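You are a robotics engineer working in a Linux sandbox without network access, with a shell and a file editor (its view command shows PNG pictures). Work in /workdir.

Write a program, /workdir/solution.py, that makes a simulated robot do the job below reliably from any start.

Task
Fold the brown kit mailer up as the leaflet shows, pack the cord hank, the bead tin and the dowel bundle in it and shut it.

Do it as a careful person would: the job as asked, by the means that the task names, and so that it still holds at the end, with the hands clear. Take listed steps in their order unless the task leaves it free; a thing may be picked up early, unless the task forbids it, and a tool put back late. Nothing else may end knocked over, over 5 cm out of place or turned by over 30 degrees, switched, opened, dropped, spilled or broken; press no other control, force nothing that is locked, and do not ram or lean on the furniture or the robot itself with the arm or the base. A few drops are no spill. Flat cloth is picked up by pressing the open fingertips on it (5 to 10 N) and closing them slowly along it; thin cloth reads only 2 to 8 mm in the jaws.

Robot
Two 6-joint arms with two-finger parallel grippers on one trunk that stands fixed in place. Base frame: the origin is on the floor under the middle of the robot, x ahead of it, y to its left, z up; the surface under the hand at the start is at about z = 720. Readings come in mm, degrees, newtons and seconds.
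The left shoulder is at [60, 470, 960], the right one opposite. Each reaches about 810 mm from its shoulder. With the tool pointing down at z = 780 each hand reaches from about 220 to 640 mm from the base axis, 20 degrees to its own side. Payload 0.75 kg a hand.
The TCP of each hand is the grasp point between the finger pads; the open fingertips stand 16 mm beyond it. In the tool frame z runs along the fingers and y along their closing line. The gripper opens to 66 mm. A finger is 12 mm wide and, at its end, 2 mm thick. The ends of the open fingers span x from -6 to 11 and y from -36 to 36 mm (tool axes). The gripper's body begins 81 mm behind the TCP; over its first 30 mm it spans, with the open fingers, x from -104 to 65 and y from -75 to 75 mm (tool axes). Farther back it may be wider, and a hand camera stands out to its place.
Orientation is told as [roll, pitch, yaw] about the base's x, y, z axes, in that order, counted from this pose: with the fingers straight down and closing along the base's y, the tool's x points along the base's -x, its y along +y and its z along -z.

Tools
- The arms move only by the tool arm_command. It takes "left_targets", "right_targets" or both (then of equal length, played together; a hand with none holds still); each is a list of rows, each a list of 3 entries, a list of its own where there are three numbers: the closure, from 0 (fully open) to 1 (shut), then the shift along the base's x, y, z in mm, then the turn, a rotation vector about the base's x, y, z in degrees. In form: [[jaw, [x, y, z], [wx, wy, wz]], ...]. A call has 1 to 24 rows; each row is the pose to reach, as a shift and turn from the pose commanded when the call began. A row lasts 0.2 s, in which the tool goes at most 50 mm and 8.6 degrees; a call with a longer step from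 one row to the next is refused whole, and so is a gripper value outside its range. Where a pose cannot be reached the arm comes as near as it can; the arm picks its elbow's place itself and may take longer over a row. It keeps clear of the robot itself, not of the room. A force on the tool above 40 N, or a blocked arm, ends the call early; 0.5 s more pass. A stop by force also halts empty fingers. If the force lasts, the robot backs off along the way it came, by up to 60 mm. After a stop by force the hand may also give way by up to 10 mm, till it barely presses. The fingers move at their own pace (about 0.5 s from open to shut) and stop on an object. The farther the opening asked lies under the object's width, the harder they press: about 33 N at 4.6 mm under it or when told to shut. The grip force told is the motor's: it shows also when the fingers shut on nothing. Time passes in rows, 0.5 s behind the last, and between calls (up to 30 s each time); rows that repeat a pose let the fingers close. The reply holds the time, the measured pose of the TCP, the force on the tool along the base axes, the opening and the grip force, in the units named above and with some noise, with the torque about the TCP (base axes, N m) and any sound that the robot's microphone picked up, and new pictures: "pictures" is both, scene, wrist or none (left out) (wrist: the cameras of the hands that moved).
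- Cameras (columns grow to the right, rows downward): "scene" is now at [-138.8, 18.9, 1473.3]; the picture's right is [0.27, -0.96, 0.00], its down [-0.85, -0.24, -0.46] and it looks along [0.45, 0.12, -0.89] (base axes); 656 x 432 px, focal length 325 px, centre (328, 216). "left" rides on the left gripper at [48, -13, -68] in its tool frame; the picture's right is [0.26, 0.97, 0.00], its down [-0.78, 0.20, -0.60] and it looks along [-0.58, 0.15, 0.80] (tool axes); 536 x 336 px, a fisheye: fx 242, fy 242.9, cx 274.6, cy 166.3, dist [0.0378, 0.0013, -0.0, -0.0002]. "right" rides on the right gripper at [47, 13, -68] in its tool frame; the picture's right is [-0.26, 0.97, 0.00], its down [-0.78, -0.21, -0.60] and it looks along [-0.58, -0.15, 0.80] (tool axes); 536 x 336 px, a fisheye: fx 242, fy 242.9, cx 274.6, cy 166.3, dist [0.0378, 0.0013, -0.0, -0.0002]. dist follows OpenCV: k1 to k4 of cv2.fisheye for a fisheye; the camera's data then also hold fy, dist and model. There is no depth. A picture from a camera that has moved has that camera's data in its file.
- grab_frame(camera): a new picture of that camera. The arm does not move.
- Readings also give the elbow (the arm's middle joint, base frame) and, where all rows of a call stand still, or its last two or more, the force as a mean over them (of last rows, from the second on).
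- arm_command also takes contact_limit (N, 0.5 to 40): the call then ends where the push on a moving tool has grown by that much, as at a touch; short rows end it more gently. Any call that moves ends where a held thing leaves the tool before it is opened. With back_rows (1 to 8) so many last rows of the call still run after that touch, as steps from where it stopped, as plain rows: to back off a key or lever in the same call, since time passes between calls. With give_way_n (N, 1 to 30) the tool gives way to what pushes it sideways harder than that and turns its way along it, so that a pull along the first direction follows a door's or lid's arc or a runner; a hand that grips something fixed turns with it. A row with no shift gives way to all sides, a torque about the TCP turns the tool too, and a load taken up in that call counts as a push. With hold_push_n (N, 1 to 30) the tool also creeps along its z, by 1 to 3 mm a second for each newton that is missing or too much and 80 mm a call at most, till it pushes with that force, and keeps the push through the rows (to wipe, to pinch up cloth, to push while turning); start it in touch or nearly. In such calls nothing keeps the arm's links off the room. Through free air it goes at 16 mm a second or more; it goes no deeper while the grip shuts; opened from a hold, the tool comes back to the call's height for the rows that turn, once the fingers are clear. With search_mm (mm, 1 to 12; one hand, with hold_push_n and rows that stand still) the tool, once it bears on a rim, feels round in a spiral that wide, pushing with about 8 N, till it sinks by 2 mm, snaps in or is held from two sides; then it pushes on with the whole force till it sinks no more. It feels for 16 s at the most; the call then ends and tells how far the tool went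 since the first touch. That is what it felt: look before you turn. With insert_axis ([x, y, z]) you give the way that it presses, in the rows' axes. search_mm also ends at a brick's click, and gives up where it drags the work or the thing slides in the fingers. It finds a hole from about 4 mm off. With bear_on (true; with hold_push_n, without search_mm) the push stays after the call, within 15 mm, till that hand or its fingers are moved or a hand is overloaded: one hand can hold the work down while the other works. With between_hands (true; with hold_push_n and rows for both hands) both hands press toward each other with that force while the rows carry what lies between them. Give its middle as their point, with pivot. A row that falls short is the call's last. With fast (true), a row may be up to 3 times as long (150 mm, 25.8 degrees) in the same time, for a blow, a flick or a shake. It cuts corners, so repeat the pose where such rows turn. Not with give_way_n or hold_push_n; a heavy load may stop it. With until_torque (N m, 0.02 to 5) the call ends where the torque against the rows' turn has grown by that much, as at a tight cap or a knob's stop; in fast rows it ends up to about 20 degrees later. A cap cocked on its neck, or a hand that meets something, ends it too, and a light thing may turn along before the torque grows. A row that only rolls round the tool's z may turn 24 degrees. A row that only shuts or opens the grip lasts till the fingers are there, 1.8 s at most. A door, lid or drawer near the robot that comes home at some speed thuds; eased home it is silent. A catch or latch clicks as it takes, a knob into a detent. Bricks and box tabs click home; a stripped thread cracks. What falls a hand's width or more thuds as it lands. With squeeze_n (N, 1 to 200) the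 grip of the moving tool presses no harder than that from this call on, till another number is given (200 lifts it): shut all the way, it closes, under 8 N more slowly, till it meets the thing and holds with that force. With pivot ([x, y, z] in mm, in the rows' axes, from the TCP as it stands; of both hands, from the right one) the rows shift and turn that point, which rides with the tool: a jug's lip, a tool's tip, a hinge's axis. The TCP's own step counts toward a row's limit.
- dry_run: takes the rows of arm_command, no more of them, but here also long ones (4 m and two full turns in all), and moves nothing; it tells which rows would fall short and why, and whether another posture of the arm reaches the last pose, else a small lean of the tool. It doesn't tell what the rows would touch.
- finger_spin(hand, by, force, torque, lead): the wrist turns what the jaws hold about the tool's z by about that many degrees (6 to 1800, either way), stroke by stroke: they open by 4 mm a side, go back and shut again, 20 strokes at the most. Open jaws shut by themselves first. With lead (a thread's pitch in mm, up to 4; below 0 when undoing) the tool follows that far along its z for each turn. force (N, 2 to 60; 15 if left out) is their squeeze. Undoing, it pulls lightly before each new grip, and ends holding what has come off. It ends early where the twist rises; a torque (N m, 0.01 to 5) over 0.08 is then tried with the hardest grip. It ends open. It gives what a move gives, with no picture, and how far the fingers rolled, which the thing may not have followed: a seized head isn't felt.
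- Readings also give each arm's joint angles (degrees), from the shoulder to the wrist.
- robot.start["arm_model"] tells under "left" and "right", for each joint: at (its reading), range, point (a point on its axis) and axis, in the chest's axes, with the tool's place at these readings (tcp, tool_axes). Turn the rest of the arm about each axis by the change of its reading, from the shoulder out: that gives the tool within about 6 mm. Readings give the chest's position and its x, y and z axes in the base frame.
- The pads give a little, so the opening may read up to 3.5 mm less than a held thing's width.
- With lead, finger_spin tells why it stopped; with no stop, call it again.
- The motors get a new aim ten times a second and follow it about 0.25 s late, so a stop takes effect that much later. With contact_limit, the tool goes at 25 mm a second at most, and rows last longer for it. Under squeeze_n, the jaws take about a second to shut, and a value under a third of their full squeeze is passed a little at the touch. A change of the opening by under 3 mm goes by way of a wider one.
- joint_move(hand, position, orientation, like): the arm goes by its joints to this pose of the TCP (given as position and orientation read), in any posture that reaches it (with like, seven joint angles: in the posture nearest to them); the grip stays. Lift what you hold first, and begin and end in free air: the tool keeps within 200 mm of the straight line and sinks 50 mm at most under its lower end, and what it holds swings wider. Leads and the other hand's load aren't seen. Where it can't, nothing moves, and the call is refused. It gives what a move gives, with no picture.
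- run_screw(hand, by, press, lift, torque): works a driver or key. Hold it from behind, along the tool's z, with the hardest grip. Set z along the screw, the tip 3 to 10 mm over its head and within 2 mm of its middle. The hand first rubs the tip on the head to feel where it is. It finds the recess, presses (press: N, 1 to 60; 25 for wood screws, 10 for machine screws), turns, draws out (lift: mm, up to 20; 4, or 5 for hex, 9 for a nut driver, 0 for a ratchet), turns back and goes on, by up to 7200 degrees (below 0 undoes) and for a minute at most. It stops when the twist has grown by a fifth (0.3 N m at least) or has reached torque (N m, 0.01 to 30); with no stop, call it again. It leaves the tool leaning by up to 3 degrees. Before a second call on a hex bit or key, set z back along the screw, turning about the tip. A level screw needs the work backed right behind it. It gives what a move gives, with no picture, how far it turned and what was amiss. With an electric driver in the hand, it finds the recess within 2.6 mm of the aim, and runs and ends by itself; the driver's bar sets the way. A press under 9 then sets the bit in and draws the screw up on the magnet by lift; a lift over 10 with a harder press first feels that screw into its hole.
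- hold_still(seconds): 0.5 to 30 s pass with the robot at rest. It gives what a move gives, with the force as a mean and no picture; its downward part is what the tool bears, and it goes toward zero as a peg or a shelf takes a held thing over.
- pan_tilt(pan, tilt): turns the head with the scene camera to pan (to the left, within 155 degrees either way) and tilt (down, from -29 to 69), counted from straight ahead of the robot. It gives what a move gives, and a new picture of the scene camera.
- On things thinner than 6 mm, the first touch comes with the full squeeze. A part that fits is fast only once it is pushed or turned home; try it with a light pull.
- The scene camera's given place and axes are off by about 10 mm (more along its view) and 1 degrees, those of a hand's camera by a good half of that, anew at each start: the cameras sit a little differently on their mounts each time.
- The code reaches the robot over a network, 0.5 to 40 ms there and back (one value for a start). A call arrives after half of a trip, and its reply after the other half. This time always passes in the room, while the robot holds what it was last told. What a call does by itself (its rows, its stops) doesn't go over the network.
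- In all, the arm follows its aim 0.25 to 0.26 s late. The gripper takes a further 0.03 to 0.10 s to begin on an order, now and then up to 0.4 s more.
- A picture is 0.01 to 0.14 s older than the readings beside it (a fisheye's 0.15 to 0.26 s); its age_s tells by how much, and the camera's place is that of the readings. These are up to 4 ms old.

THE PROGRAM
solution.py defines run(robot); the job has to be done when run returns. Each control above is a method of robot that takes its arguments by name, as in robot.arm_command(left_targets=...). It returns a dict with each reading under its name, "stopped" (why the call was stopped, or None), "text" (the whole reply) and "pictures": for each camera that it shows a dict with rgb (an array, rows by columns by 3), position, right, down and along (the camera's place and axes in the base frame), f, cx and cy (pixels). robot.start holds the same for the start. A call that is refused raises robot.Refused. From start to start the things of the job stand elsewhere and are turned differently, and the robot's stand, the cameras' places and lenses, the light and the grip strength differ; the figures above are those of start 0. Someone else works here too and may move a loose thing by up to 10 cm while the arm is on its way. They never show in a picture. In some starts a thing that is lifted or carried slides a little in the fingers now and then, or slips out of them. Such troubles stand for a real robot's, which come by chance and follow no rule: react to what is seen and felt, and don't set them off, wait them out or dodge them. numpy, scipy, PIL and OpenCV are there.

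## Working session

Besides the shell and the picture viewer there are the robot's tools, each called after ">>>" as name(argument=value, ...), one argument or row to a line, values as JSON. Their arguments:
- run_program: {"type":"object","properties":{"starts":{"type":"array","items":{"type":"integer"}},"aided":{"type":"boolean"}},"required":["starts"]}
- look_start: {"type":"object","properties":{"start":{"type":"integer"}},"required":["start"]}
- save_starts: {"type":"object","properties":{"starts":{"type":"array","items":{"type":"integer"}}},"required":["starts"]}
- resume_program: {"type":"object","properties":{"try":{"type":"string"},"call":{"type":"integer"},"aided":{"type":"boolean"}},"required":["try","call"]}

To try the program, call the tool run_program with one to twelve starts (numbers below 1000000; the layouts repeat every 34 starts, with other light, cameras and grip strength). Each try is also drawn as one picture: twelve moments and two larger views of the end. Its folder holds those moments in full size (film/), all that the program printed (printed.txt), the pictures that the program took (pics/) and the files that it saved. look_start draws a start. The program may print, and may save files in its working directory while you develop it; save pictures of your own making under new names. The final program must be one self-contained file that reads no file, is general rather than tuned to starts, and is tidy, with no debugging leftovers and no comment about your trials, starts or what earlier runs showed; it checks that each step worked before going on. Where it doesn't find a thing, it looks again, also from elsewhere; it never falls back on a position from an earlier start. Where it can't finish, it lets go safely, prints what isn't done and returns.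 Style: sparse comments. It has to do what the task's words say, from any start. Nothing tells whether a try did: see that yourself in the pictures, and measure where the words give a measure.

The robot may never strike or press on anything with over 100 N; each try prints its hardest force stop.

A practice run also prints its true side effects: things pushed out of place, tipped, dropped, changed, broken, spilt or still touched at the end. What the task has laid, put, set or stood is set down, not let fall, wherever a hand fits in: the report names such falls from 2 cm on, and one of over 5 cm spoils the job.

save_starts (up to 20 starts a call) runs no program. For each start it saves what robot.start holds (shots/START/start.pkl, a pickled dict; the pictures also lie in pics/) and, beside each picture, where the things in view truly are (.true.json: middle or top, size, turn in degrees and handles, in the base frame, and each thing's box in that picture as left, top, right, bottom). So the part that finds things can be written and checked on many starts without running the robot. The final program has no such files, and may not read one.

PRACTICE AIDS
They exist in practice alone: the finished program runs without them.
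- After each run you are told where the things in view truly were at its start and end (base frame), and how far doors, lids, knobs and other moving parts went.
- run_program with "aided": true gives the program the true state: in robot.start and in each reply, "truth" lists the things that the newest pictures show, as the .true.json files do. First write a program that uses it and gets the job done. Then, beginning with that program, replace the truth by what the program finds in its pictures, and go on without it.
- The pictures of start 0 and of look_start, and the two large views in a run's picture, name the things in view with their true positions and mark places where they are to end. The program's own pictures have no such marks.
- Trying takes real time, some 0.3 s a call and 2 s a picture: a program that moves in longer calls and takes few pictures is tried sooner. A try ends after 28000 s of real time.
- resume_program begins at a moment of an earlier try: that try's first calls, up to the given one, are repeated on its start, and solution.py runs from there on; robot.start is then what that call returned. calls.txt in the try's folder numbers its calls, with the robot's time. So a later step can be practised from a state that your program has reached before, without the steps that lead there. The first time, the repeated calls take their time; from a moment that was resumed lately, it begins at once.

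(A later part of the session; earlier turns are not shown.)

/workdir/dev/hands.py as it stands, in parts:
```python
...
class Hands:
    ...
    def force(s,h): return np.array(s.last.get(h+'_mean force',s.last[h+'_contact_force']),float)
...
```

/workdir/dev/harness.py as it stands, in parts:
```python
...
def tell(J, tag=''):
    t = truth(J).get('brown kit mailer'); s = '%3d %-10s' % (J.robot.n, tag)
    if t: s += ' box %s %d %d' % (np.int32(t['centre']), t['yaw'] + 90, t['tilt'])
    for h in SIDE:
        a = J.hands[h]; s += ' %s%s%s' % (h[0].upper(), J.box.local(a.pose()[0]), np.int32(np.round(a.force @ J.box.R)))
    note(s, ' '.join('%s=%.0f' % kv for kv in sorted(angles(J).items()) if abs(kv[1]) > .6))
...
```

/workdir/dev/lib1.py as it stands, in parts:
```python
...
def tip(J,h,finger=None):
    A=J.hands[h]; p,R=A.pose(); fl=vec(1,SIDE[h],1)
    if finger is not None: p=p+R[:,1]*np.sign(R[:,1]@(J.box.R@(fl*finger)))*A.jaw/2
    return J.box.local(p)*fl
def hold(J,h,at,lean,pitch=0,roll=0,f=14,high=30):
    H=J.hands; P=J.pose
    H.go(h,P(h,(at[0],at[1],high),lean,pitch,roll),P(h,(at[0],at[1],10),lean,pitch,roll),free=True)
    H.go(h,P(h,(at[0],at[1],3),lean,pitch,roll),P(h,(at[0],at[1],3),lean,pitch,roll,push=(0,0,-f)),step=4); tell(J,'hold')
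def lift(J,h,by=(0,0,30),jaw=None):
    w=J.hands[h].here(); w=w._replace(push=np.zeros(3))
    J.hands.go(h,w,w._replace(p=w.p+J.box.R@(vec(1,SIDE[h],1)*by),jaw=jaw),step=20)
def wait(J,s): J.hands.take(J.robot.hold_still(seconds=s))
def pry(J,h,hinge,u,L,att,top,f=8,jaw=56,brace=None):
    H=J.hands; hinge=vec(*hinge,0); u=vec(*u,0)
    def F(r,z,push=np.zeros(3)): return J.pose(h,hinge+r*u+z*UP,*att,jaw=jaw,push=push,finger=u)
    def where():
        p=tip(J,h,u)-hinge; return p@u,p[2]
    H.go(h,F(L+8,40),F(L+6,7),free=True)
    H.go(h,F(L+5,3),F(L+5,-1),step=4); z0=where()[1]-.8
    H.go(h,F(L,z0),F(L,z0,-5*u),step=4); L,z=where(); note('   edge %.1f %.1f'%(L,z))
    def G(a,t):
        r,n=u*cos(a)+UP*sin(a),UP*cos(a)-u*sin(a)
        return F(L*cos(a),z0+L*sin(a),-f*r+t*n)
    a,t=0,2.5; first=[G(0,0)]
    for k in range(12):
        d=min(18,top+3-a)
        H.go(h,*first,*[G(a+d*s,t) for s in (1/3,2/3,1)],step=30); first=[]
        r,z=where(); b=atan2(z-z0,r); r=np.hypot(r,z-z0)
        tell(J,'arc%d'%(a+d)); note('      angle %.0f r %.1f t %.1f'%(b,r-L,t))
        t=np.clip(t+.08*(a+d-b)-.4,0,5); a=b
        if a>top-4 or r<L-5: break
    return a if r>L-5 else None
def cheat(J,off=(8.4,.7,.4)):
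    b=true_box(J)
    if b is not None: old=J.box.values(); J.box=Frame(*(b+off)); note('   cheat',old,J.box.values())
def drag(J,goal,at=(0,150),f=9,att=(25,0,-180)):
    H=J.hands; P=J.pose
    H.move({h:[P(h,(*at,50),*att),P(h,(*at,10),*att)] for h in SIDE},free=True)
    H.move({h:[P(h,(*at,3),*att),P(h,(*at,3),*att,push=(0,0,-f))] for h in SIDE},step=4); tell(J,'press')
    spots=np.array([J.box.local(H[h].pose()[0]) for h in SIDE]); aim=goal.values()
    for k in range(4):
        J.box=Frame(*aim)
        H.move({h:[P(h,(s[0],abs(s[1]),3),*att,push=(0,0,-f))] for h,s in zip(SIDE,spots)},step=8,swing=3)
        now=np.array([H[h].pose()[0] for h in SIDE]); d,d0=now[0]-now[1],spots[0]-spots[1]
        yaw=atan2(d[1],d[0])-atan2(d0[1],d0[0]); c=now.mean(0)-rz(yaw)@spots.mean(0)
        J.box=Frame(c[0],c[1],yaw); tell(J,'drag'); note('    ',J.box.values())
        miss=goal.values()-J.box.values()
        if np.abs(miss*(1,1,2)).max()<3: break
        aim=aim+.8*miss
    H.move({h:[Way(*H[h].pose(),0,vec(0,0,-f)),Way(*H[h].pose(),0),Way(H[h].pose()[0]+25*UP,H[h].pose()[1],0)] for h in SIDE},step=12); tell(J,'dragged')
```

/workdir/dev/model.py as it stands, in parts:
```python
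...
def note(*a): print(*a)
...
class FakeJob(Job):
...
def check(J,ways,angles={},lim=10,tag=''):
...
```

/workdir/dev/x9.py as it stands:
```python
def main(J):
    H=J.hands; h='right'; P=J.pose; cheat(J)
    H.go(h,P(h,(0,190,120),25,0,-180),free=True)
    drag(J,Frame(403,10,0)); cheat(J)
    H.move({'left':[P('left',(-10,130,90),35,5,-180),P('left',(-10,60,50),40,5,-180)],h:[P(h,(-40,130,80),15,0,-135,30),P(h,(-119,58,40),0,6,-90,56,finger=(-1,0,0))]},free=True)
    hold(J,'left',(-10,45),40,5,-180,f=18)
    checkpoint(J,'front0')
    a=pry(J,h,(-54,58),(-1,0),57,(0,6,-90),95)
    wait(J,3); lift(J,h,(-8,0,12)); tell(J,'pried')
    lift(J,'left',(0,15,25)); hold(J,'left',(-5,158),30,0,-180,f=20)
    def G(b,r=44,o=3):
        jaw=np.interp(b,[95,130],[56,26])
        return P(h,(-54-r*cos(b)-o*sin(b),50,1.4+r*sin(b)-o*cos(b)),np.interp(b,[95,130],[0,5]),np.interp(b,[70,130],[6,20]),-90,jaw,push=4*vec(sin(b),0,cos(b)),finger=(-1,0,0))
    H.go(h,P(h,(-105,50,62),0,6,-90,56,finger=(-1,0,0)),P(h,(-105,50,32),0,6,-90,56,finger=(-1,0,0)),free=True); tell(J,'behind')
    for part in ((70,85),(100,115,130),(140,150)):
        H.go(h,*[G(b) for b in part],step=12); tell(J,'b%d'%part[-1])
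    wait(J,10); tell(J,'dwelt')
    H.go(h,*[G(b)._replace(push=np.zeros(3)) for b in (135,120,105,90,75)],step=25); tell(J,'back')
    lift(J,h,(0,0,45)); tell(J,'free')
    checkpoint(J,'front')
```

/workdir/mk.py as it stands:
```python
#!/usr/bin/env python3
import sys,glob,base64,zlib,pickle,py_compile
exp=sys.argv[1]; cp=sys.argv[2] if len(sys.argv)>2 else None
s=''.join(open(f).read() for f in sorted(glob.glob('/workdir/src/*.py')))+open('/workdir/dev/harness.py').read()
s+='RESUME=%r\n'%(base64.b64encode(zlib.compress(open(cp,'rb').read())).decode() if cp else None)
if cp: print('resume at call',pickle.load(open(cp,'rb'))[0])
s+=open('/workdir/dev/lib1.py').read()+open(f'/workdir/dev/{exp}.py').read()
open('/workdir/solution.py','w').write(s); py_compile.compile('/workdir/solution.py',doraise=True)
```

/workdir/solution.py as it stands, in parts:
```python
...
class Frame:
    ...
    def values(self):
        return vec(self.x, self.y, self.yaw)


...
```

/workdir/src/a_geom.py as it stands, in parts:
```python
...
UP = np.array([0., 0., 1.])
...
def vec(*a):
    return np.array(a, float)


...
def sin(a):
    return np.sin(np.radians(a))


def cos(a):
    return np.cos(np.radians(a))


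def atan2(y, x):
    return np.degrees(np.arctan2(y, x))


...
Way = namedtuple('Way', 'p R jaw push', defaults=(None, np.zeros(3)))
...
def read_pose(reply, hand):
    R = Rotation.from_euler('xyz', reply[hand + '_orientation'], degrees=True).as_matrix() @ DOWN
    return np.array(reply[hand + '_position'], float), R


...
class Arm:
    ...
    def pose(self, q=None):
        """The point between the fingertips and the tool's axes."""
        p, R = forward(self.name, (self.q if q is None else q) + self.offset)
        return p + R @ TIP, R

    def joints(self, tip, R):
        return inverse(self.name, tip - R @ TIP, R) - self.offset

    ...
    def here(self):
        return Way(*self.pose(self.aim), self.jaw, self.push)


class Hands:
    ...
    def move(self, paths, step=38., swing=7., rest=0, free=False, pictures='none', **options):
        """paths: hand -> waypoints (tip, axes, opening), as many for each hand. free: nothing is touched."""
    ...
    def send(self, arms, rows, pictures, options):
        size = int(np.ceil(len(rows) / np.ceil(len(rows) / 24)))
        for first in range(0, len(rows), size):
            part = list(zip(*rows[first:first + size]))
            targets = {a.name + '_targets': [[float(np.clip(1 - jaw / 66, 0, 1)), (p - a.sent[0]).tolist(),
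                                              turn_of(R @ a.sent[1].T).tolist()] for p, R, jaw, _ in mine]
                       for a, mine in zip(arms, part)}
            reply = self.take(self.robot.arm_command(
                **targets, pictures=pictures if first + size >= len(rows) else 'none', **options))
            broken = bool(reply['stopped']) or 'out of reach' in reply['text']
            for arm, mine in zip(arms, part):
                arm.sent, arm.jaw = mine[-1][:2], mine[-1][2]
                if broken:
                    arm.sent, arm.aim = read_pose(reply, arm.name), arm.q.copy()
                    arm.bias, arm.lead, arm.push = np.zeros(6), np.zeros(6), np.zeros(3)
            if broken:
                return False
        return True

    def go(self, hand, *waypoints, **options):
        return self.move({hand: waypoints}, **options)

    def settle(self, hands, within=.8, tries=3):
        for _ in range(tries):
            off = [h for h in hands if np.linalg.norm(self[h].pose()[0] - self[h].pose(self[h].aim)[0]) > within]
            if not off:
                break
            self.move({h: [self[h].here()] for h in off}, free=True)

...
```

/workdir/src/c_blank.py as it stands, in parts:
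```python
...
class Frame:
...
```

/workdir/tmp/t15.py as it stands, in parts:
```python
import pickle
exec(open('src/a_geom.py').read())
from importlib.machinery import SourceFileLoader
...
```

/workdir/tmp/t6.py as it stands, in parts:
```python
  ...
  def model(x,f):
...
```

>>> resume_program(
  try="024_start14",
  call=45,
  aided=true,
)

```text
start 14: the program ran to its end; ended at 86 s after 0 calls; force stops 0; side effects: none; picture: runs/025_start14/film.png
truly, at the start (base frame, mm): brown kit mailer middle [343.0, 16.0, 721.0], turned -91.0 degrees; cord hank middle [587.0, 211.0, 730.0], turned -115.0 degrees; brown kit mailer inside top [347.0, 16.0, 723.0], turned -91.0 degrees; bead tin middle [462.0, 215.0, 730.0], turned 17.0 degrees; dowel bundle middle [479.0, -205.0, 728.0], turned -31.0 degrees; brown kit mailer right back ear middle [423.0, -99.0, 721.0], turned to 0.0 degrees (shut 90.0, open 0.0); brown kit mailer right outer wall middle [341.0, -107.0, 721.0], turned to -0.0 degrees (shut 90.0, open 0.0); brown kit mailer right wall top middle [340.0, -139.0, 721.0], turned to 0.0 degrees (shut 90.0, open 0.0); brown kit mailer right inner wall middle [339.0, -171.0, 721.0], turned to 0.0 degrees (shut 90.0, open 0.0); brown kit mailer right lid wing middle [506.0, -91.0, 721.0], turned to 0.0 degrees (shut 90.0, open 0.0); brown kit mailer back wall middle [427.0, 14.0, 721.0], turned to -0.0 degrees (shut 90.0, open 0.0); brown kit mailer right front ear middle [259.0, -96.0, 721.0], turned to -0.0 degrees (shut 90.0, open 0.0); brown kit mailer left wall top middle [347.0, 171.0, 721.0], turned to 0.0 degrees (shut 90.0, open 0.0); brown kit mailer left inner wall middle [347.0, 202.0, 721.0], turned to 0.0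 degrees (shut 90.0, open 0.0); brown kit mailer left outer wall middle [346.0, 138.0, 721.0], turned to -0.0 degrees (shut 90.0, open 0.0); brown kit mailer lid middle [508.0, 12.0, 721.0], turned to -0.0 degrees (shut 90.0, open 0.0)
truly, at the end (base frame, mm): brown kit mailer middle [338.0, 19.0, 722.0], turned -92.0 degrees; cord hank middle [587.0, 211.0, 730.0], turned -115.0 degrees; brown kit mailer inside top [342.0, 19.0, 723.0], turned -92.0 degrees; bead tin middle [462.0, 215.0, 730.0], turned 17.0 degrees; dowel bundle middle [479.0, -205.0, 728.0], turned -31.0 degrees; brown kit mailer left inner wall middle [344.0, 206.0, 722.0], turned to 0.1 degrees (shut 90.0, open 0.0); brown kit mailer left wall top middle [343.0, 174.0, 722.0], turned to 0.1 degrees (shut 90.0, open 0.0); brown kit mailer left outer wall middle [342.0, 142.0, 722.0], turned to -0.1 degrees (shut 90.0, open 0.0); brown kit mailer right lid wing middle [397.0, -84.0, 832.0], turned to 20.9 degrees (shut 90.0, open 0.0); brown kit mailer left back ear middle [400.0, 131.0, 749.0], turned to -1.2 degrees (shut 90.0, open 0.0); brown kit mailer left lid wing middle [410.0, 120.0, 832.0], turned to 0.1 degrees (shut 90.0, open 0.0); brown kit mailer left front ear middle [260.0, 135.0, 722.0], turned to 0.6 degrees (shut 90.0, open 0.0); yellow cord peg middle [377.0, 367.0, 730.0], turned -90.0 degrees; brown kit mailer tuck flap middle [417.0, 17.0, 908.0], turned to 0.1 degrees (shut 90.0, open 0.0); brown kit mailer right back ear middle [393.0, -96.0, 749.0], turned to -1.2 degrees (shut 90.0, open 0.0); brown kit mailer lid middle [407.0, 17.0, 831.0], turned to 1.4 degrees (shut 90.0, open 0.0)
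truly, parts that move: brown kit mailer right back ear turns from 90 (shut) to 0 (open) degrees: 0 at the start, -7.6 to 0.1 on the way, -1.2 at the end; brown kit mailer right outer wall turns from 90 (shut) to 0 (open) degrees: -0 at the start, -0 to -0 on the way, 0 at the end; brown kit mailer right wall top turns from 90 (shut) to 0 (open) degrees: 0 at the start, 0 to 0 on the way, 0 at the end; brown kit mailer right inner wall turns from 90 (shut) to 0 (open) degrees: 0 at the start, 0 to 0 on the way, -0 at the end; brown kit mailer right lid wing turns from 90 (shut) to 0 (open) degrees: 0 at the start, 0 to 44.2 on the way, 20.9 at the end; brown kit mailer back wall turns from 90 (shut) to 0 (open) degrees: -0 at the start, -0 to 81.4 on the way, 81.4 at the end; brown kit mailer right front ear turns from 90 (shut) to 0 (open) degrees: -0 at the start, -0 to -0 on the way, 0 at the end; brown kit mailer left wall top turns from 90 (shut) to 0 (open) degrees: 0 at the start, 0 to 0.3 on the way, 0.1 at the end
```

```bash
cd /workdir; cut -c1-300 $(ls -d runs/* | tail -1)/out.txt
```

```text
   cheat [351.4  16.7  -0.6] [346.4  19.7  -1.6]
Traceback (most recent call last):
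  File "solution.py", line 643, in run
    try: main(J)
         ~~~~^^^
  File "solution.py", line 700, in main
    H.go(h,P(h,(0,190,120),25,0,-180),free=True)
    ~~~~^^^^^^^^^^^^^^^^^^^^^^^^^^^^^^^^^^^^^^^^
  File "solution.py", line 225, in go
    return self.move({hand: waypoints}, **options)
           ~~~~~~~~~^^^^^^^^^^^^^^^^^^^^^^^^^^^^^^
  File "solution.py", line 195, in move
    raise Trouble("a place is out of the %s hand's reach" % arm.name)
<run_path>.Trouble: a place is out of the right hand's reach
```

```bash
cd /workdir && python3 - <<'EOF'
s=open('src/a_geom.py').read()
s=s.replace('''    def settle(self''','''    def swing(self, goals, **options):
        """Through free air, joint by joint, so that the wrist unwinds the way that its range allows."""
        ends = {h: (self[h].aim, self[h].joints(w.p, w.R)) for h, w in goals.items()}
        n = int(max(np.abs(b - a).max() for a, b in ends.values()) / 7.5) + 1
        return self.move({h: [Way(*self[h].pose(a + (b - a) * f), goals[h].jaw) for f in np.arange(1, n + 1) / n]
                          for h, (a, b) in ends.items()}, step=48, swing=8.4, free=True, **options)

    def settle(self''')
open('src/a_geom.py','w').write(s)
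EOF
cat >> dev/lib1.py <<'EOF'
def station(J,**atts):
    J.hands.swing({h:J.pose(h,(-30,215,140),*a) for h,a in atts.items()})
EOF
sed -i 's/att=(25,0,-180))/att=(25,0,0))/' dev/lib1.py
python3 - <<'EOF'
s=open('/workdir/dev/x9.py').read()
s=s.replace("H.go(h,P(h,(0,190,120),25,0,-180),free=True)","station(J,left=(25,0,0),right=(25,0,0))")
s=s.replace("    H.move({'left':[P('left',(-10,130,90)","    station(J,left=(40,5,-180),right=(10,5,-90))\n    H.move({'left':[P('left',(-10,130,90)").replace("(-10,130,90),35,5","(-10,130,90),40,5").replace("15,0,-135,30","5,5,-90,30")
s=s.replace("hold(J,'left',(-5,158),30,0,-180,f=20)","hold(J,'left',(-5,158),40,5,-180,f=20)")
open('/workdir/dev/x9.py','w').write(s)
EOF
cat > dev/dry.py <<'EOF'
# offline pass of an experiment: ideal arms, no contact; reports reach problems and hand clearances
import sys,pickle,re
src=open('/workdir/solution.py').read(); G={'__name__':'dry'}; exec(compile(src,'solution.py','exec'),G)
import numpy as np
from scipy.spatial.transform import Rotation
M={}; exec(open('/workdir/dev/model.py').read(),M)
st=pickle.load(open('/workdir/shots/14/start.pkl','rb'))
class R:
    Refused=Exception
    def __init__(s): s.start=dict(st); s.J=None; s.r=dict(st); s.clock=0; s.worst=(1e9,)
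    def arm_command(s,**kw):
        J=s.J; n=0
        for h in ('left','right'):
            a=J.hands[h]; q=a.aim; p,Rm=G['forward'](h,q)
            s.r[h+'_position']=p; s.r[h+'_orientation']=Rotation.from_matrix(Rm@G['DOWN']).as_euler('xyz',degrees=True)
            if h+'_targets' in kw: s.r[h+'_finger_gap']=66*(1-kw[h+'_targets'][-1][0]); n=len(kw[h+'_targets'])
        s.clock+=.5+.2*n
        C=[np.vstack(list(M['cloud'](h,J.hands[h].here()).values())) for h in ('left','right')]
        d=M['cKDTree'](C[0]).query(C[1])[0].min()
        if d<25: print('call',J.robot.n+1,'hands %.0f apart'%d)
        return dict(s.r,stopped=None,text='clock',clock=s.clock,truth=None,pictures={})
    def hold_still(s,seconds): s.clock+=seconds; return dict(s.r,stopped=None,text='clock',clock=s.clock,pictures={})
r=R(); out=[]
G['note']=lambda *a: out.append(' '.join(map(str,a))); G['checkpoint']=G['snap']=lambda *a: None
J=r.J=G['begin'](r)
try: G['main'](J); print('dry run ok, %.0f s'%r.clock)
except Exception:
    import traceback; print('\n'.join(out[-2:])); print(traceback.format_exc()[-900:])
EOF
./mk.py x9 runs/024_start14/cp_back.pkl; python3 dev/dry.py
```

```text
resume at call 45
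dry run ok, 62 s
```

>>> resume_program(
  try="024_start14",
  call=45,
  aided=true,
)

```text
start 14: the program ran to its end; ended at 147 s after 28 calls; force stops 1, the hardest at 40 N; side effects: none; picture: runs/026_start14/film.png
truly, at the start (base frame, mm): brown kit mailer middle [343.0, 16.0, 721.0], turned -91.0 degrees; cord hank middle [587.0, 211.0, 730.0], turned -115.0 degrees; brown kit mailer inside top [347.0, 16.0, 723.0], turned -91.0 degrees; bead tin middle [462.0, 215.0, 730.0], turned 17.0 degrees; dowel bundle middle [479.0, -205.0, 728.0], turned -31.0 degrees; brown kit mailer right back ear middle [423.0, -99.0, 721.0], turned to 0.0 degrees (shut 90.0, open 0.0); brown kit mailer right outer wall middle [341.0, -107.0, 721.0], turned to -0.0 degrees (shut 90.0, open 0.0); brown kit mailer right wall top middle [340.0, -139.0, 721.0], turned to 0.0 degrees (shut 90.0, open 0.0); brown kit mailer right inner wall middle [339.0, -171.0, 721.0], turned to 0.0 degrees (shut 90.0, open 0.0); brown kit mailer right lid wing middle [506.0, -91.0, 721.0], turned to 0.0 degrees (shut 90.0, open 0.0); brown kit mailer back wall middle [427.0, 14.0, 721.0], turned to -0.0 degrees (shut 90.0, open 0.0); brown kit mailer right front ear middle [259.0, -96.0, 721.0], turned to -0.0 degrees (shut 90.0, open 0.0); brown kit mailer left wall top middle [347.0, 171.0, 721.0], turned to 0.0 degrees (shut 90.0, open 0.0); brown kit mailer left inner wall middle [347.0, 202.0, 721.0], turned to 0.0 degrees (shut 90.0, open 0.0); brown kit mailer left outer wall middle [346.0, 138.0, 721.0], turned to -0.0 degrees (shut 90.0, open 0.0); brown kit mailer lid middle [508.0, 12.0, 721.0], turned to -0.0 degrees (shut 90.0, open 0.0)
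truly, at the end (base frame, mm): brown kit mailer middle [398.0, 13.0, 721.0], turned -87.0 degrees; cord hank middle [587.0, 211.0, 730.0], turned -115.0 degrees; brown kit mailer inside top [402.0, 13.0, 723.0], turned -87.0 degrees; bead tin middle [466.0, 215.0, 730.0], turned 18.0 degrees; dowel bundle middle [507.0, -207.0, 728.0], turned -40.0 degrees; brown kit mailer left wall top middle [391.0, 167.0, 723.0], turned to 0.9 degrees (shut 90.0, open 0.0); brown kit mailer left inner wall middle [390.0, 199.0, 724.0], turned to 0.0 degrees (shut 90.0, open 0.0); brown kit mailer left outer wall middle [393.0, 135.0, 722.0], turned to 0.9 degrees (shut 90.0, open 0.0); brown kit mailer left back ear middle [453.0, 129.0, 749.0], turned to -1.1 degrees (shut 90.0, open 0.0); brown kit mailer left front ear middle [312.0, 122.0, 722.0], turned to 0.6 degrees (shut 90.0, open 0.0); brown kit mailer front wall middle [316.0, 9.0, 722.0], turned to 0.1 degrees (shut 90.0, open 0.0); brown kit mailer right front ear middle [322.0, -105.0, 722.0], turned to 0.0 degrees (shut 90.0, open 0.0); brown kit mailer right lid wing middle [470.0, -86.0, 832.0], turned to 20.7 degrees (shut 90.0, open 0.0); brown kit mailer lid middle [472.0, 16.0, 830.0], turned to 1.0 degrees (shut 90.0, open 0.0); brown kit mailer right outer wall middle [404.0, -110.0, 722.0], turned to 0.2 degrees (shut 90.0, open 0.0); brown kit mailer left lid wing middle [468.0, 119.0, 831.0], turned to 0.1 degrees (shut 90.0, open 0.0)
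truly, parts that move: brown kit mailer right back ear turns from 90 (shut) to 0 (open) degrees: 0 at the start, -1.2 to 0 on the way, -1.1 at the end; brown kit mailer right outer wall turns from 90 (shut) to 0 (open) degrees: -0 at the start, -0.1 to 0.2 on the way, 0.2 at the end; brown kit mailer right wall top turns from 90 (shut) to 0 (open) degrees: 0 at the start, 0 to 1 on the way, 0.7 at the end; brown kit mailer right inner wall turns from 90 (shut) to 0 (open) degrees: 0 at the start, 0 to 0 on the way, 0 at the end; brown kit mailer right lid wing turns from 90 (shut) to 0 (open) degrees: 0 at the start, 0 to 20.9 on the way, 20.7 at the end; brown kit mailer back wall turns from 90 (shut) to 0 (open) degrees: -0 at the start, -0 to 79.8 on the way, 79 at the end; brown kit mailer right front ear turns from 90 (shut) to 0 (open) degrees: -0 at the start, -0 to -0 on the way, 0 at the end; brown kit mailer left wall top turns from 90 (shut) to 0 (open) degrees: 0 at the start, 0 to 1.2 on the way, 0.9 at the end
```

```bash
cd /workdir; cut -c1-300 $(ls -d runs/* | tail -1)/out.txt
```

```text
   cheat [351.4  16.7  -0.6] [346.4  19.7  -1.6]
 49 press      box [338  19 722] -2 0 L[ -0.5 149.    2.2][-6  5 16] R[   0.1 -147.6    3. ][-2 -2 12] lBE=-1 rBE=-1 rW=21
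 50 drag       box [386  13 722] -1 0 L[ -0.5 150.3   1.6][-14  12  23] R[   0.1 -148.9    2. ][-15 -10  22] lBE=-1 lT=1 rBE=-1 rT=1 rW=21
     [395.3  14.4  -1.1]
 51 drag       box [392  11 722] -1 0 L[ -0.5 150.3   1.9][-15  14  24] R[   0.1 -148.9    2.1][-15  -8  21] lBE=-1 lT=1 rBE=-1 rT=1 rW=21
     [401.6  12.7  -0.5]
 52 dragged    box [392  11 722] -1 0 L[ -1.3 153.1  23.1][ 7 -4 -8] R[  -1.2 -149.4   23.8][ 7  5 -7] lBE=-1 lT=1 rBE=-1 rT=1 rW=21
   cheat [401.6  12.7  -0.5] [400.4  11.7  -0.6]
 57 hold       box [393  11 721] -1 0 L[-9.4 43.5  3.7][-3  1 24] R[-93.5 -57.7  39.7][-5 -8  2] B=80 Lid=1 lBE=-1 lT=1
== checkpoint front0 call 57 clock 116.6
   edge 58.6 0.6
   !! 61 ['stopped in row 4 (left hand): the force on the tool passed its limit at 40 N (the readings are from after the stop); the commanded pose is now the measured one']
 61 arc18      box [398  13 721] 3 0 L[-6.7 45.1  4.1][-1  2  4] R[-78.2 -60.2  10.4][-3 -3  5] B=79 lBE=-1 lO=1 lT=1 rT=1
      angle 8 r -6.0 t 2.5
 63 pried      box [398  13 721] 3 0 L[-6.6 44.9  4.4][-1  1  1] R[-84.7 -58.8  21.5][ 5  9 -7] B=79 Lid=1 lBE=-1 lO=1 lT=1
 66 hold       box [398  13 721] 3 0 L[ -6.3 155.5  10.6][1 0 3] R[-85.  -59.6  21.7][ 5  8 -7] lBE=-1 lO=1 lT=1 rT=1
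 67 behind     box [398  13 721] 3 0 L[ -7.2 156.4   9.7][2 0 3] R[-72.1 -50.2  37.3][ 0 -1  3] B=79 lBE=-1 lO=1 lT=1 rT=1
 68 b85        box [398  13 721] 3 0 L[ -7.3 156.5   9.5][1 1 3] R[-17.6 -58.9  51.3][ 1  1 -3] B=79 lBE=-1 lO=1 lT=1 rBE=-1 rW=21
 69 b130       box [398  13 721] 3 0 L[ -7.5 156.5   9.3][0 0 4] R[ -5.3 -57.2  36.8][ 7 11 -6] B=79 lBE=-1 lO=1 lT=1 rBE=-1 rT=1
 70 b150       box [398  13 721] 3 0 L[ -8.  156.6   9.2][1 0 2] R[  2.  -55.   28.4][-6 -9  4] B=79 lBE=-1 lO=1 lT=1 rBE=-1 rT=1
 71 dwelt      box [398  13 721] 3 0 L[ -8.8 157.2   7.8][1 0 3] R[  2.9 -53.7  27.5][-4 -5  3] B=79 lBE=-1 lO=1 lT=1 rBE=-1 rT=1
 72 back       box [398  13 721] 3 0 L[ -8.9 157.3   7.6][0 1 2] R[-39.2 -46.8  48.8][-4 -5  2] B=79 lBE=-1 lO=1 lT=1 rBE=-1 rT=1
 73 free       box [398  13 721] 3 0 L[ -9.  157.4   7.5][1 1 2] R[-39.1 -49.1  89.1][ 1  1 -5] Lid=1 lBE=-1 lO=1 lT=1 rW=21
== checkpoint front call 73 clock 147.3
```

```bash
cd /workdir && cat > dev/lg.py <<'EOF'
import sys,pickle,glob,numpy as np
np.set_printoptions(precision=1,suppress=True,linewidth=200)
d=sorted(glob.glob('/workdir/runs/*'))[-1] if sys.argv[1]=='-' else glob.glob('/workdir/runs/%s*'%sys.argv[1])[0]
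L=pickle.load(open(d+'/log.pkl','rb'))
for n,k,kw,r in L:
    if str(n) in sys.argv[2:]:
        print(n,k,{a:(np.round([[x[0],*x[1],*x[2]] for x in b],1)[[0,-1]].tolist(),len(b)) if 'targets' in a else b for a,b in kw.items()}); print(r['text'])
EOF
python3 dev/lg.py - 60 61 65 66
```

```text
60 arm_command {'right_targets': ([[0.2, 1.8, -1.0, 0.3, -0.3, 0.2, 0.4], [0.2, 22.7, -9.5, 2.9, -0.2, -0.5, -1.3]], 3), 'pictures': 'none'}
clock: 119.9
left_position: [368.9, 58.7, 731.5]
left_orientation: [38.0, 7.0, 176.9]
left_contact_force: [-3.7, 2.9, 24.6]
left_ft_torque: [-0.12, -0.08, -0.01]
left_finger_gap: 0.0
left_grasp_force: 21.2
left_joint angles: [44.1, 43.1, 0.0, 103.7, 85.7, 23.7, 140.0]
left_elbow: [237.9, 297.1, 1138.9]
right_position: [308.9, -51.7, 740.9]
right_orientation: [4.7, -1.1, -88.5]
right_contact_force: [-13.0, -9.4, 6.2]
right_ft_torque: [0.21, 0.01, 0.17]
right_finger_gap: 57.3
right_grasp_force: 3.5
right_joint angles: [61.1, 44.3, 0.0, 85.8, -6.1, 48.6, 153.6]
right_elbow: [182.2, -248.9, 1133.2]
right joints allow a turn about the tool's z of: [20.0, -330.0]
chest position: [-0.3, -0.2, 960.1]
chest axes: [[1.0, 0.0, 0.0005], [0.0, 1.0, 0.0001], [-0.0005, -0.0001, 1.0]]
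head pan, tilt: [0.0, 57.9]
61 arm_command {'right_targets': ([[0.2, 6.8, -6.1, 3.6, 0.2, -0.5, -1.2], [0.2, 15.1, -2.7, 30.9, 1.3, -1.0, -1.3]], 4), 'pictures': 'none'}
clock: 121.2
left_position: [371.4, 60.2, 731.8]
left_orientation: [38.3, 6.6, 177.6]
left_contact_force: [-1.2, 1.9, 3.5]
left_ft_torque: [0.16, -0.15, 0.05]
left_finger_gap: 0.0
left_grasp_force: 20.4
left_joint angles: [43.7, 43.1, 0.0, 103.6, 85.9, 24.0, 140.3]
left_elbow: [239.8, 298.0, 1137.9]
right_position: [315.2, -54.5, 747.8]
right_orientation: [5.0, -1.0, -89.3]
right_contact_force: [-3.3, -3.2, 4.8]
right_ft_torque: [-0.32, -0.01, 0.07]
right_finger_gap: 56.0
right_grasp_force: 0.1
right_joint angles: [60.4, 43.4, 0.0, 85.9, -6.3, 49.1, 153.7]
right_elbow: [183.0, -253.1, 1137.1]
right joints allow a turn about the tool's z of: [20.0, -330.0]
chest position: [0.0, -0.1, 960.1]
chest axes: [[1.0, 0.0, 0.0001], [0.0, 1.0, 0.0], [-0.0001, 0.0, 1.0]]
head pan, tilt: [0.0, 57.9]
stops so far: 1, the hardest at 40 N
stopped in row 4 (left hand): the force on the tool passed its limit at 40 N (the readings are from after the stop); the commanded pose is now the measured one
65 arm_command {'left_targets': ([[1.0, 2.9, 32.4, 0.3, -0.0, -0.0, -0.1], [1.0, 8.9, 97.8, -27.0, 0.6, 0.7, -0.2]], 4), 'pictures': 'none'}
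clock: 128.2
left_position: [395.4, 160.0, 768.4]
left_orientation: [41.1, 8.6, 178.0]
left_contact_force: [-3.0, 1.0, 3.2]
left_ft_torque: [0.2, -0.17, 0.15]
left_finger_gap: 0.0
left_grasp_force: 21.1
left_joint angles: [29.3, 33.4, 0.0, 116.8, 87.7, 32.2, 125.0]
left_elbow: [247.9, 365.0, 1176.9]
right_position: [308.4, -54.0, 758.8]
right_orientation: [5.1, -0.6, -89.4]
right_contact_force: [4.8, 8.4, -6.1]
right_ft_torque: [0.14, -0.16, 0.1]
right_finger_gap: 56.0
right_grasp_force: 0.1
right_joint angles: [61.1, 41.4, 0.0, 87.3, -6.3, 49.4, 154.4]
right_elbow: [177.1, -257.1, 1146.1]
left joints allow a turn about the tool's z of: [300.0, -50.0]
chest position: [0.1, -0.1, 960.1]
chest axes: [[1.0, 0.0, 0.0], [0.0, 1.0, 0.0], [0.0, 0.0, 1.0]]
head pan, tilt: [0.0, 57.9]
stops so far: 1, the hardest at 40 N
66 arm_command {'left_targets': ([[1.0, -8.8, 3.0, -11.3, 0.9, 0.7, -1.1], [1.0, -22.8, 13.2, -33.4, 3.2, 2.9, -1.7]], 3), 'pictures': 'none'}
clock: 129.3
left_position: [374.2, 170.8, 737.6]
left_orientation: [38.8, 5.6, 176.2]
left_contact_force: [0.7, 0.3, 3.2]
left_ft_torque: [-0.14, 0.08, -0.03]
left_finger_gap: 0.0
left_grasp_force: 20.9
left_joint angles: [29.4, 36.7, 0.0, 118.5, 88.2, 32.1, 122.6]
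left_elbow: [258.1, 358.9, 1165.0]
right_position: [308.4, -54.1, 759.0]
right_orientation: [5.1, -0.6, -89.4]
right_contact_force: [4.8, 7.7, -7.3]
right_ft_torque: [0.18, -0.16, 0.06]
right_finger_gap: 56.0
right_grasp_force: 0.0
right_joint angles: [61.1, 41.4, 0.0, 87.3, -6.2, 49.4, 154.4]
right_elbow: [177.1, -257.1, 1146.1]
left joints allow a turn about the tool's z of: [300.0, -50.0]
chest position: [0.1, -0.1, 960.1]
chest axes: [[1.0, 0.0, 0.0], [0.0, 1.0, 0.0], [0.0, 0.0, 1.0]]
head pan, tilt: [0.0, 57.9]
stops so far: 1, the hardest at 40 N
```

View /workdir/runs/026_start14/film.png

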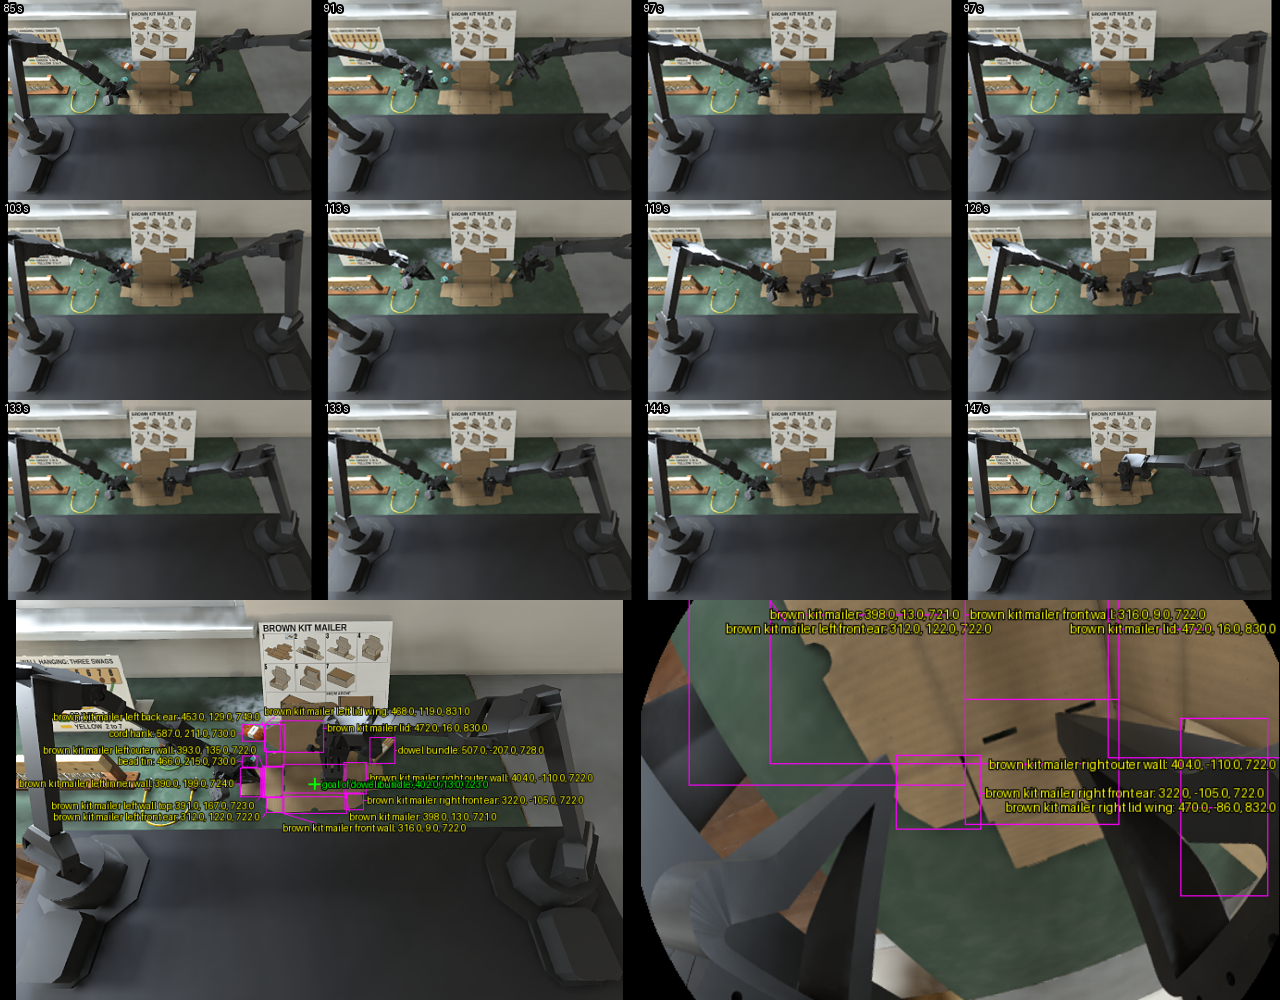

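```bash
cd /workdir && python3 - <<'EOF'
s=open('src/a_geom.py').read()
old=s[s.index("            broken = bool"):s.index("        return True\n\n    def go")]
new='''            for arm, mine in zip(arms, part):
                arm.sent, arm.jaw = mine[-1][:2], mine[-1][2]
            if reply['stopped'] or 'out of reach' in reply['text']:
                for arm in self.arms.values():
                    if arm in arms or arm.force[2] < -.5 * arm.push[2]:
                        arm.sent, arm.aim = read_pose(reply, arm.name), arm.q.copy()
                        arm.bias, arm.lead, arm.push = np.zeros(6), np.zeros(6), np.zeros(3)
                return False
'''
s=s.replace(old,new); open('src/a_geom.py','w').write(s)
EOF
cat > dev/x10.py <<'EOF'
def main(J):
    H=J.hands; h='right'; P=J.pose; hinge=vec(-54,58,0); u=vec(-1,0,0); L=57
    def F(r,z,push=np.zeros(3)): return J.pose(h,hinge+r*u+z*UP,0,6,-90,jaw=56,push=push,finger=u)
    def where():
        p=tip(J,h,u)-hinge; return p@u,p[2]
    H.go(h,F(L+8,40),F(L+6,7),free=True)
    H.go(h,F(L+5,3),F(L+5,-1),step=4); z0=where()[1]-.8; tell(J,'down')
    H.go(h,F(L,z0),F(L,z0,-5*u),step=4); L,z=where(); tell(J,'edge')
    def G(a,t,f):
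        r,n=u*cos(a)+UP*sin(a),UP*cos(a)-u*sin(a)
        return F(L*cos(a),z0+L*sin(a),-f*r+t*n)
    for a,t,f in ((0,0,6),(0,2,6),(0,4,6),(3,4,6),(6,4,6),(9,4,6),(12,4,6),(16,4,6),(20,4,6),(25,4,6),(30,4,6),(36,4,6),(42,4,6)):
        if not H.go(h,G(a,t,f)): break
        r,z=where(); tell(J,'%d %d %d'%(a,t,f)); note('       %.0f %.1f'%(atan2(z-z0,r),np.hypot(r,z-z0)-L),np.round(J.robot.last['left_ft_torque'],2)*100)
EOF
./mk.py x10 runs/026_start14/cp_front0.pkl; python3 dev/dry.py
```

```text
resume at call 57
dry run ok, 12 s
```

>>> resume_program(
  try="026_start14",
  call=57,
  aided=true,
)

```text
start 14: the program ran to its end; ended at 129 s after 16 calls; force stops 0; side effects: kit box is still touched; picture: runs/027_start14/film.png
truly, at the start (base frame, mm): brown kit mailer middle [343.0, 16.0, 721.0], turned -91.0 degrees; cord hank middle [587.0, 211.0, 730.0], turned -115.0 degrees; brown kit mailer inside top [347.0, 16.0, 723.0], turned -91.0 degrees; bead tin middle [462.0, 215.0, 730.0], turned 17.0 degrees; dowel bundle middle [479.0, -205.0, 728.0], turned -31.0 degrees; brown kit mailer right back ear middle [423.0, -99.0, 721.0], turned to 0.0 degrees (shut 90.0, open 0.0); brown kit mailer right outer wall middle [341.0, -107.0, 721.0], turned to -0.0 degrees (shut 90.0, open 0.0); brown kit mailer right wall top middle [340.0, -139.0, 721.0], turned to 0.0 degrees (shut 90.0, open 0.0); brown kit mailer right inner wall middle [339.0, -171.0, 721.0], turned to 0.0 degrees (shut 90.0, open 0.0); brown kit mailer right lid wing middle [506.0, -91.0, 721.0], turned to 0.0 degrees (shut 90.0, open 0.0); brown kit mailer back wall middle [427.0, 14.0, 721.0], turned to -0.0 degrees (shut 90.0, open 0.0); brown kit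 mailer right front ear middle [259.0, -96.0, 721.0], turned to -0.0 degrees (shut 90.0, open 0.0); brown kit mailer left wall top middle [347.0, 171.0, 721.0], turned to 0.0 degrees (shut 90.0, open 0.0); brown kit mailer left inner wall middle [347.0, 202.0, 721.0], turned to 0.0 degrees (shut 90.0, open 0.0); brown kit mailer left outer wall middle [346.0, 138.0, 721.0], turned to -0.0 degrees (shut 90.0, open 0.0); brown kit mailer lid middle [508.0, 12.0, 721.0], turned to -0.0 degrees (shut 90.0, open 0.0)
truly, at the end (base frame, mm): brown kit mailer middle [397.0, 13.0, 721.0], turned -88.0 degrees; cord hank middle [587.0, 211.0, 730.0], turned -115.0 degrees; brown kit mailer inside top [401.0, 13.0, 723.0], turned -88.0 degrees; dowel bundle middle [504.0, -207.0, 728.0], turned -39.0 degrees; brown kit mailer left outer wall middle [393.0, 135.0, 721.0], turned to 0.0 degrees (shut 90.0, open 0.0); brown kit mailer right front ear middle [320.0, -104.0, 722.0], turned to 0.0 degrees (shut 90.0, open 0.0); brown kit mailer right outer wall middle [402.0, -110.0, 722.0], turned to 0.5 degrees (shut 90.0, open 0.0); brown kit mailer back wall middle [456.0, 15.0, 750.0], turned to 79.4 degrees (shut 90.0, open 0.0); brown kit mailer front wall middle [314.0, 10.0, 722.0], turned to 0.4 degrees (shut 90.0, open 0.0); brown kit mailer left back ear middle [453.0, 128.0, 749.0], turned to -1.1 degrees (shut 90.0, open 0.0); brown kit mailer left front ear middle [311.0, 123.0, 722.0], turned to 0.6 degrees (shut 90.0, open 0.0); brown kit mailer left wall top middle [392.0, 167.0, 722.0], turned to 1.1 degrees (shut 90.0, open 0.0); brown kit mailer right wall top middle [403.0, -142.0, 722.0], turned to 1.0 degrees (shut 90.0, open 0.0); brown kit mailer right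 back ear middle [461.0, -99.0, 749.0], turned to -1.1 degrees (shut 90.0, open 0.0); brown kit mailer left inner wall middle [390.0, 199.0, 722.0], turned to 0.1 degrees (shut 90.0, open 0.0); brown kit mailer right lid wing middle [467.0, -87.0, 832.0], turned to 20.8 degrees (shut 90.0, open 0.0)
truly, parts that move: brown kit mailer right back ear turns from 90 (shut) to 0 (open) degrees: 0 at the start, -1.2 to 0 on the way, -1.1 at the end; brown kit mailer right outer wall turns from 90 (shut) to 0 (open) degrees: -0 at the start, -0.1 to 0.5 on the way, 0.5 at the end; brown kit mailer right wall top turns from 90 (shut) to 0 (open) degrees: 0 at the start, 0 to 1 on the way, 1 at the end; brown kit mailer right inner wall turns from 90 (shut) to 0 (open) degrees: 0 at the start, 0 to 0 on the way, 0 at the end; brown kit mailer right lid wing turns from 90 (shut) to 0 (open) degrees: 0 at the start, 0 to 20.9 on the way, 20.8 at the end; brown kit mailer back wall turns from 90 (shut) to 0 (open) degrees: -0 at the start, -0 to 79.8 on the way, 79.4 at the end; brown kit mailer right front ear turns from 90 (shut) to 0 (open) degrees: -0 at the start, -0 to -0 on the way, 0 at the end; brown kit mailer left wall top turns from 90 (shut) to 0 (open) degrees: 0 at the start, 0 to 1.2 on the way, 1.1 at the end
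```

```bash
cd /workdir; cut -c1-300 $(ls -d runs/* | tail -1)/out.txt; tail -3 runs/026_start14/calls.txt | cut -c1-200
```

```text
 59 down       box [393  11 721] -1 0 L[-9.2 43.5  3.8][-4  2 25] R[-86.4 -58.2   3.5][ -7 -10   8] B=80 lBE=-1 lT=1 rT=1
 60 edge       box [393  11 721] -1 0 L[-9.2 43.5  3.8][-2  3 24] R[-84.6 -57.2   3.3][-12  -9   5] B=80 lBE=-1 lT=1 rT=1
 61 0 0 6      box [393  11 721] -1 0 L[-9.  43.5  3.7][-3  2 24] R[-84.3 -57.3   3.2][-5  5  4] B=80 lBE=-1 lT=1 rT=1
       0 -0.2 [-13.  -2.  -3.]
 62 0 2 6      box [393  11 721] -1 0 L[-9.  43.5  3.7][-2  2 25] R[-84.3 -57.6   3.2][-5  6  1] B=80 lBE=-1 lT=1 rT=1
       0 -0.2 [-10.  -7.   2.]
 63 0 4 6      box [393  11 721] 0 0 L[-8.9 43.6  3.7][-4  3 25] R[-83.9 -57.7   3.4][-4  5  0] B=80 lBE=-1 lT=1 rT=1
       1 -0.7 [-8. -8.  2.]
 64 3 4 6      box [395  12 721] 1 0 L[-8.1 44.2  3.5][-2  2 24] R[-81.4 -59.3   5.1][-3  7 -8] B=80 F=1 lBE=-1 lT=1 rT=1
       2 -3.1 [-13.  -7.   3.]
 65 6 4 6      box [396  12 721] 1 0 L[-7.6 44.4  3.5][-2  1 23] R[-79.6 -60.3   7.8][-2  8 -7] B=79 F=2 lBE=-1 lT=1 rT=1
       5 -4.7 [-21.  -2.  -1.]
 66 9 4 6      box [396  12 721] 2 0 L[-7.5 44.1  3.8][-1  0 22] R[-78.6 -60.5  10.2][-1  8 -8] B=79 F=4 lBE=-1 lT=1 rT=1
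       8 -5.5 [-25.   1.  -4.]
 67 12 4 6     box [397  13 721] 2 0 L[-7.1 44.3  3.7][-4  3 24] R[-65.  -66.4  15.9][ 3  7 -6] B=79 lBE=-1 lT=1 rT=1
       18 -17.5 [-15.   0.   6.]
 68 16 4 6     box [397  13 721] 2 0 L[-7.1 44.3  3.7][-3  2 25] R[-55.2 -69.9  20.2][-1  1 -6] B=79 lBE=-1 lT=1 rBE=-1 rT=1
       31 -24.8 [-19.   5.  13.]
 69 20 4 6     box [397  13 721] 2 0 L[-7.1 44.3  3.7][-3  3 24] R[-54.2 -70.4  24.5][ 0  1 -6] B=79 lBE=-1 lT=1 rBE=-1 rT=1
       37 -23.2 [-18.   1.   9.]
 70 25 4 6     box [397  13 721] 2 0 L[-7.1 44.3  3.7][-2  3 24] R[-51.7 -71.3  28.5][ 1  0 -7] B=79 lBE=-1 lT=1 rBE=-1 rT=1
       45 -22.5 [-19.   1.  10.]
 71 30 4 6     box [397  13 721] 2 0 L[-7.1 44.3  3.7][-3  3 24] R[-48.8 -71.6  31.8][ 0  1 -7] B=79 lBE=-1 lT=1 rBE=-1 rT=1
       52 -22.0 [-19.   0.   9.]
 72 36 4 6     box [397  13 721] 2 0 L[-7.1 44.3  3.7][-2  3 23] R[-46.8 -71.8  36. ][ 1  1 -4] B=79 lBE=-1 lT=1 rBE=-1 rT=1
       58 -19.7 [-23.   2.  12.]
 73 42 4 6     box [397  13 721] 2 0 L[-7.1 44.3  3.7][-2  3 24] R[-43.6 -72.6  41.1][ 0  0 -6] B=79 lBE=-1 lT=1 rBE=-1 rT=1
       65 -16.7 [-22.   4.   9.]
71 144.4 s hold_still
72 146.0 s arm_command
73 147.3 s arm_command
```

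```bash
cd /workdir && cat > tmp/m2.py <<'EOF'
exec(open('/workdir/dev/model.py').read())
J=FakeJob(Frame(395,0,0)); P=J.pose
def q(h,w): return J.hands[h].joints(w.p,w.R).round()
A={'back':82,'right wing':21}
for hy,py,ln in ((22,32,15),(25,35,20),(30,35,12)):
    L=P('left',(-10,hy,3),42,3,-180); print(hy,py,ln,q('left',L))
    for b in (0,30,60,95):
        r=57
        w=P('right',(-54-r*cos(b),py,r*sin(b)),ln,6,-90,56,finger=(-1,0,0))
        check(J,{'left':L,'right':w},dict(A,front=b),tag='  b%d'%b)
EOF
python3 tmp/m2.py
```

```text
22 32 15 [ 44.  46.  98.  86.  26. 148.]
  b0 |l m18 |r m19 |hh 33
  b30 |l m18 |r m23 f-/front 0 |hh 24
  b60 |l m18 |r m27 f-/front 0 |hh 32
  b95 |l m18 r+/front 7 r-/front 6 r-/lfrontear 5 rail/front 8 rail/lfrontear 0 |r m31 f-/front 0 |hh 36
25 35 20 [ 44.  46.  98.  87.  26. 147.]
  b0 |l m18 |r m12 |hh 45
  b30 |l m18 |r m16 f-/front 0 |hh 39
  b60 |l m18 |r m21 f-/front 0 |hh 45
  b95 |l m18 r+/front 7 r-/front 6 r-/lfrontear 5 rail/lfrontear 0 |r m25 f-/front 0 |hh 48
30 35 12 [ 44.  45.  99.  87.  27. 146.]
  b0 |l m19 |r m23 |hh 37
  b30 |l m19 |r m27 f-/front 0 |hh 30
  b60 |l m19 |r m30 f-/front 0 |hh 35
  b95 |l m19 r+/front 7 r-/front 6 r-/lfrontear 5 rail/lfrontear 0 |r m31 f-/front 0 |hh 39
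```

```bash
cd /workdir && python3 - <<'EOF'
s=open('/workdir/dev/lib1.py').read()
s=s.replace("f=14,high=30):","f=14,high=30,brace=(0,0)):").replace("push=(0,0,-f)),step=4); tell(J,'hold')","push=(0,0,-f)),P(h,(at[0],at[1],3),lean,pitch,roll,push=(*brace,-f)),step=4); tell(J,'hold')")
s=s.replace("        H.go(h,*first,*[G(a+d*s,t) for s in (1/3,2/3,1)],step=30); first=[]","        if not H.go(h,*first,*[G(a+d*s,t) for s in (1/3,2/3,1)],step=30): return None\n        first=[]")
open('/workdir/dev/lib1.py','w').write(s)
s=open('/workdir/dev/x9.py').read()
a=s.index("    H.go(h,P(h,(0,190") if "    H.go(h,P(h,(0,190" in s else s.index("    station(J,left=(25")
b=s.index("    wait(J,3)")
s=s[:a].replace("; cheat(J)","")+"""    lift(J,'left',(0,0,15)); hold(J,'left',(-6,24),42,3,-180,f=21,high=18,brace=(-5,0))
    a=pry(J,h,(-54,32),(-1,0),57,(14,6,-90),88,f=7)
    if not a: return
"""+s[b:]
open('/workdir/dev/x9.py','w').write(s)
EOF
./mk.py x9 runs/026_start14/cp_front0.pkl; python3 dev/dry.py
```

```text
resume at call 57
dry run ok, 37 s
```

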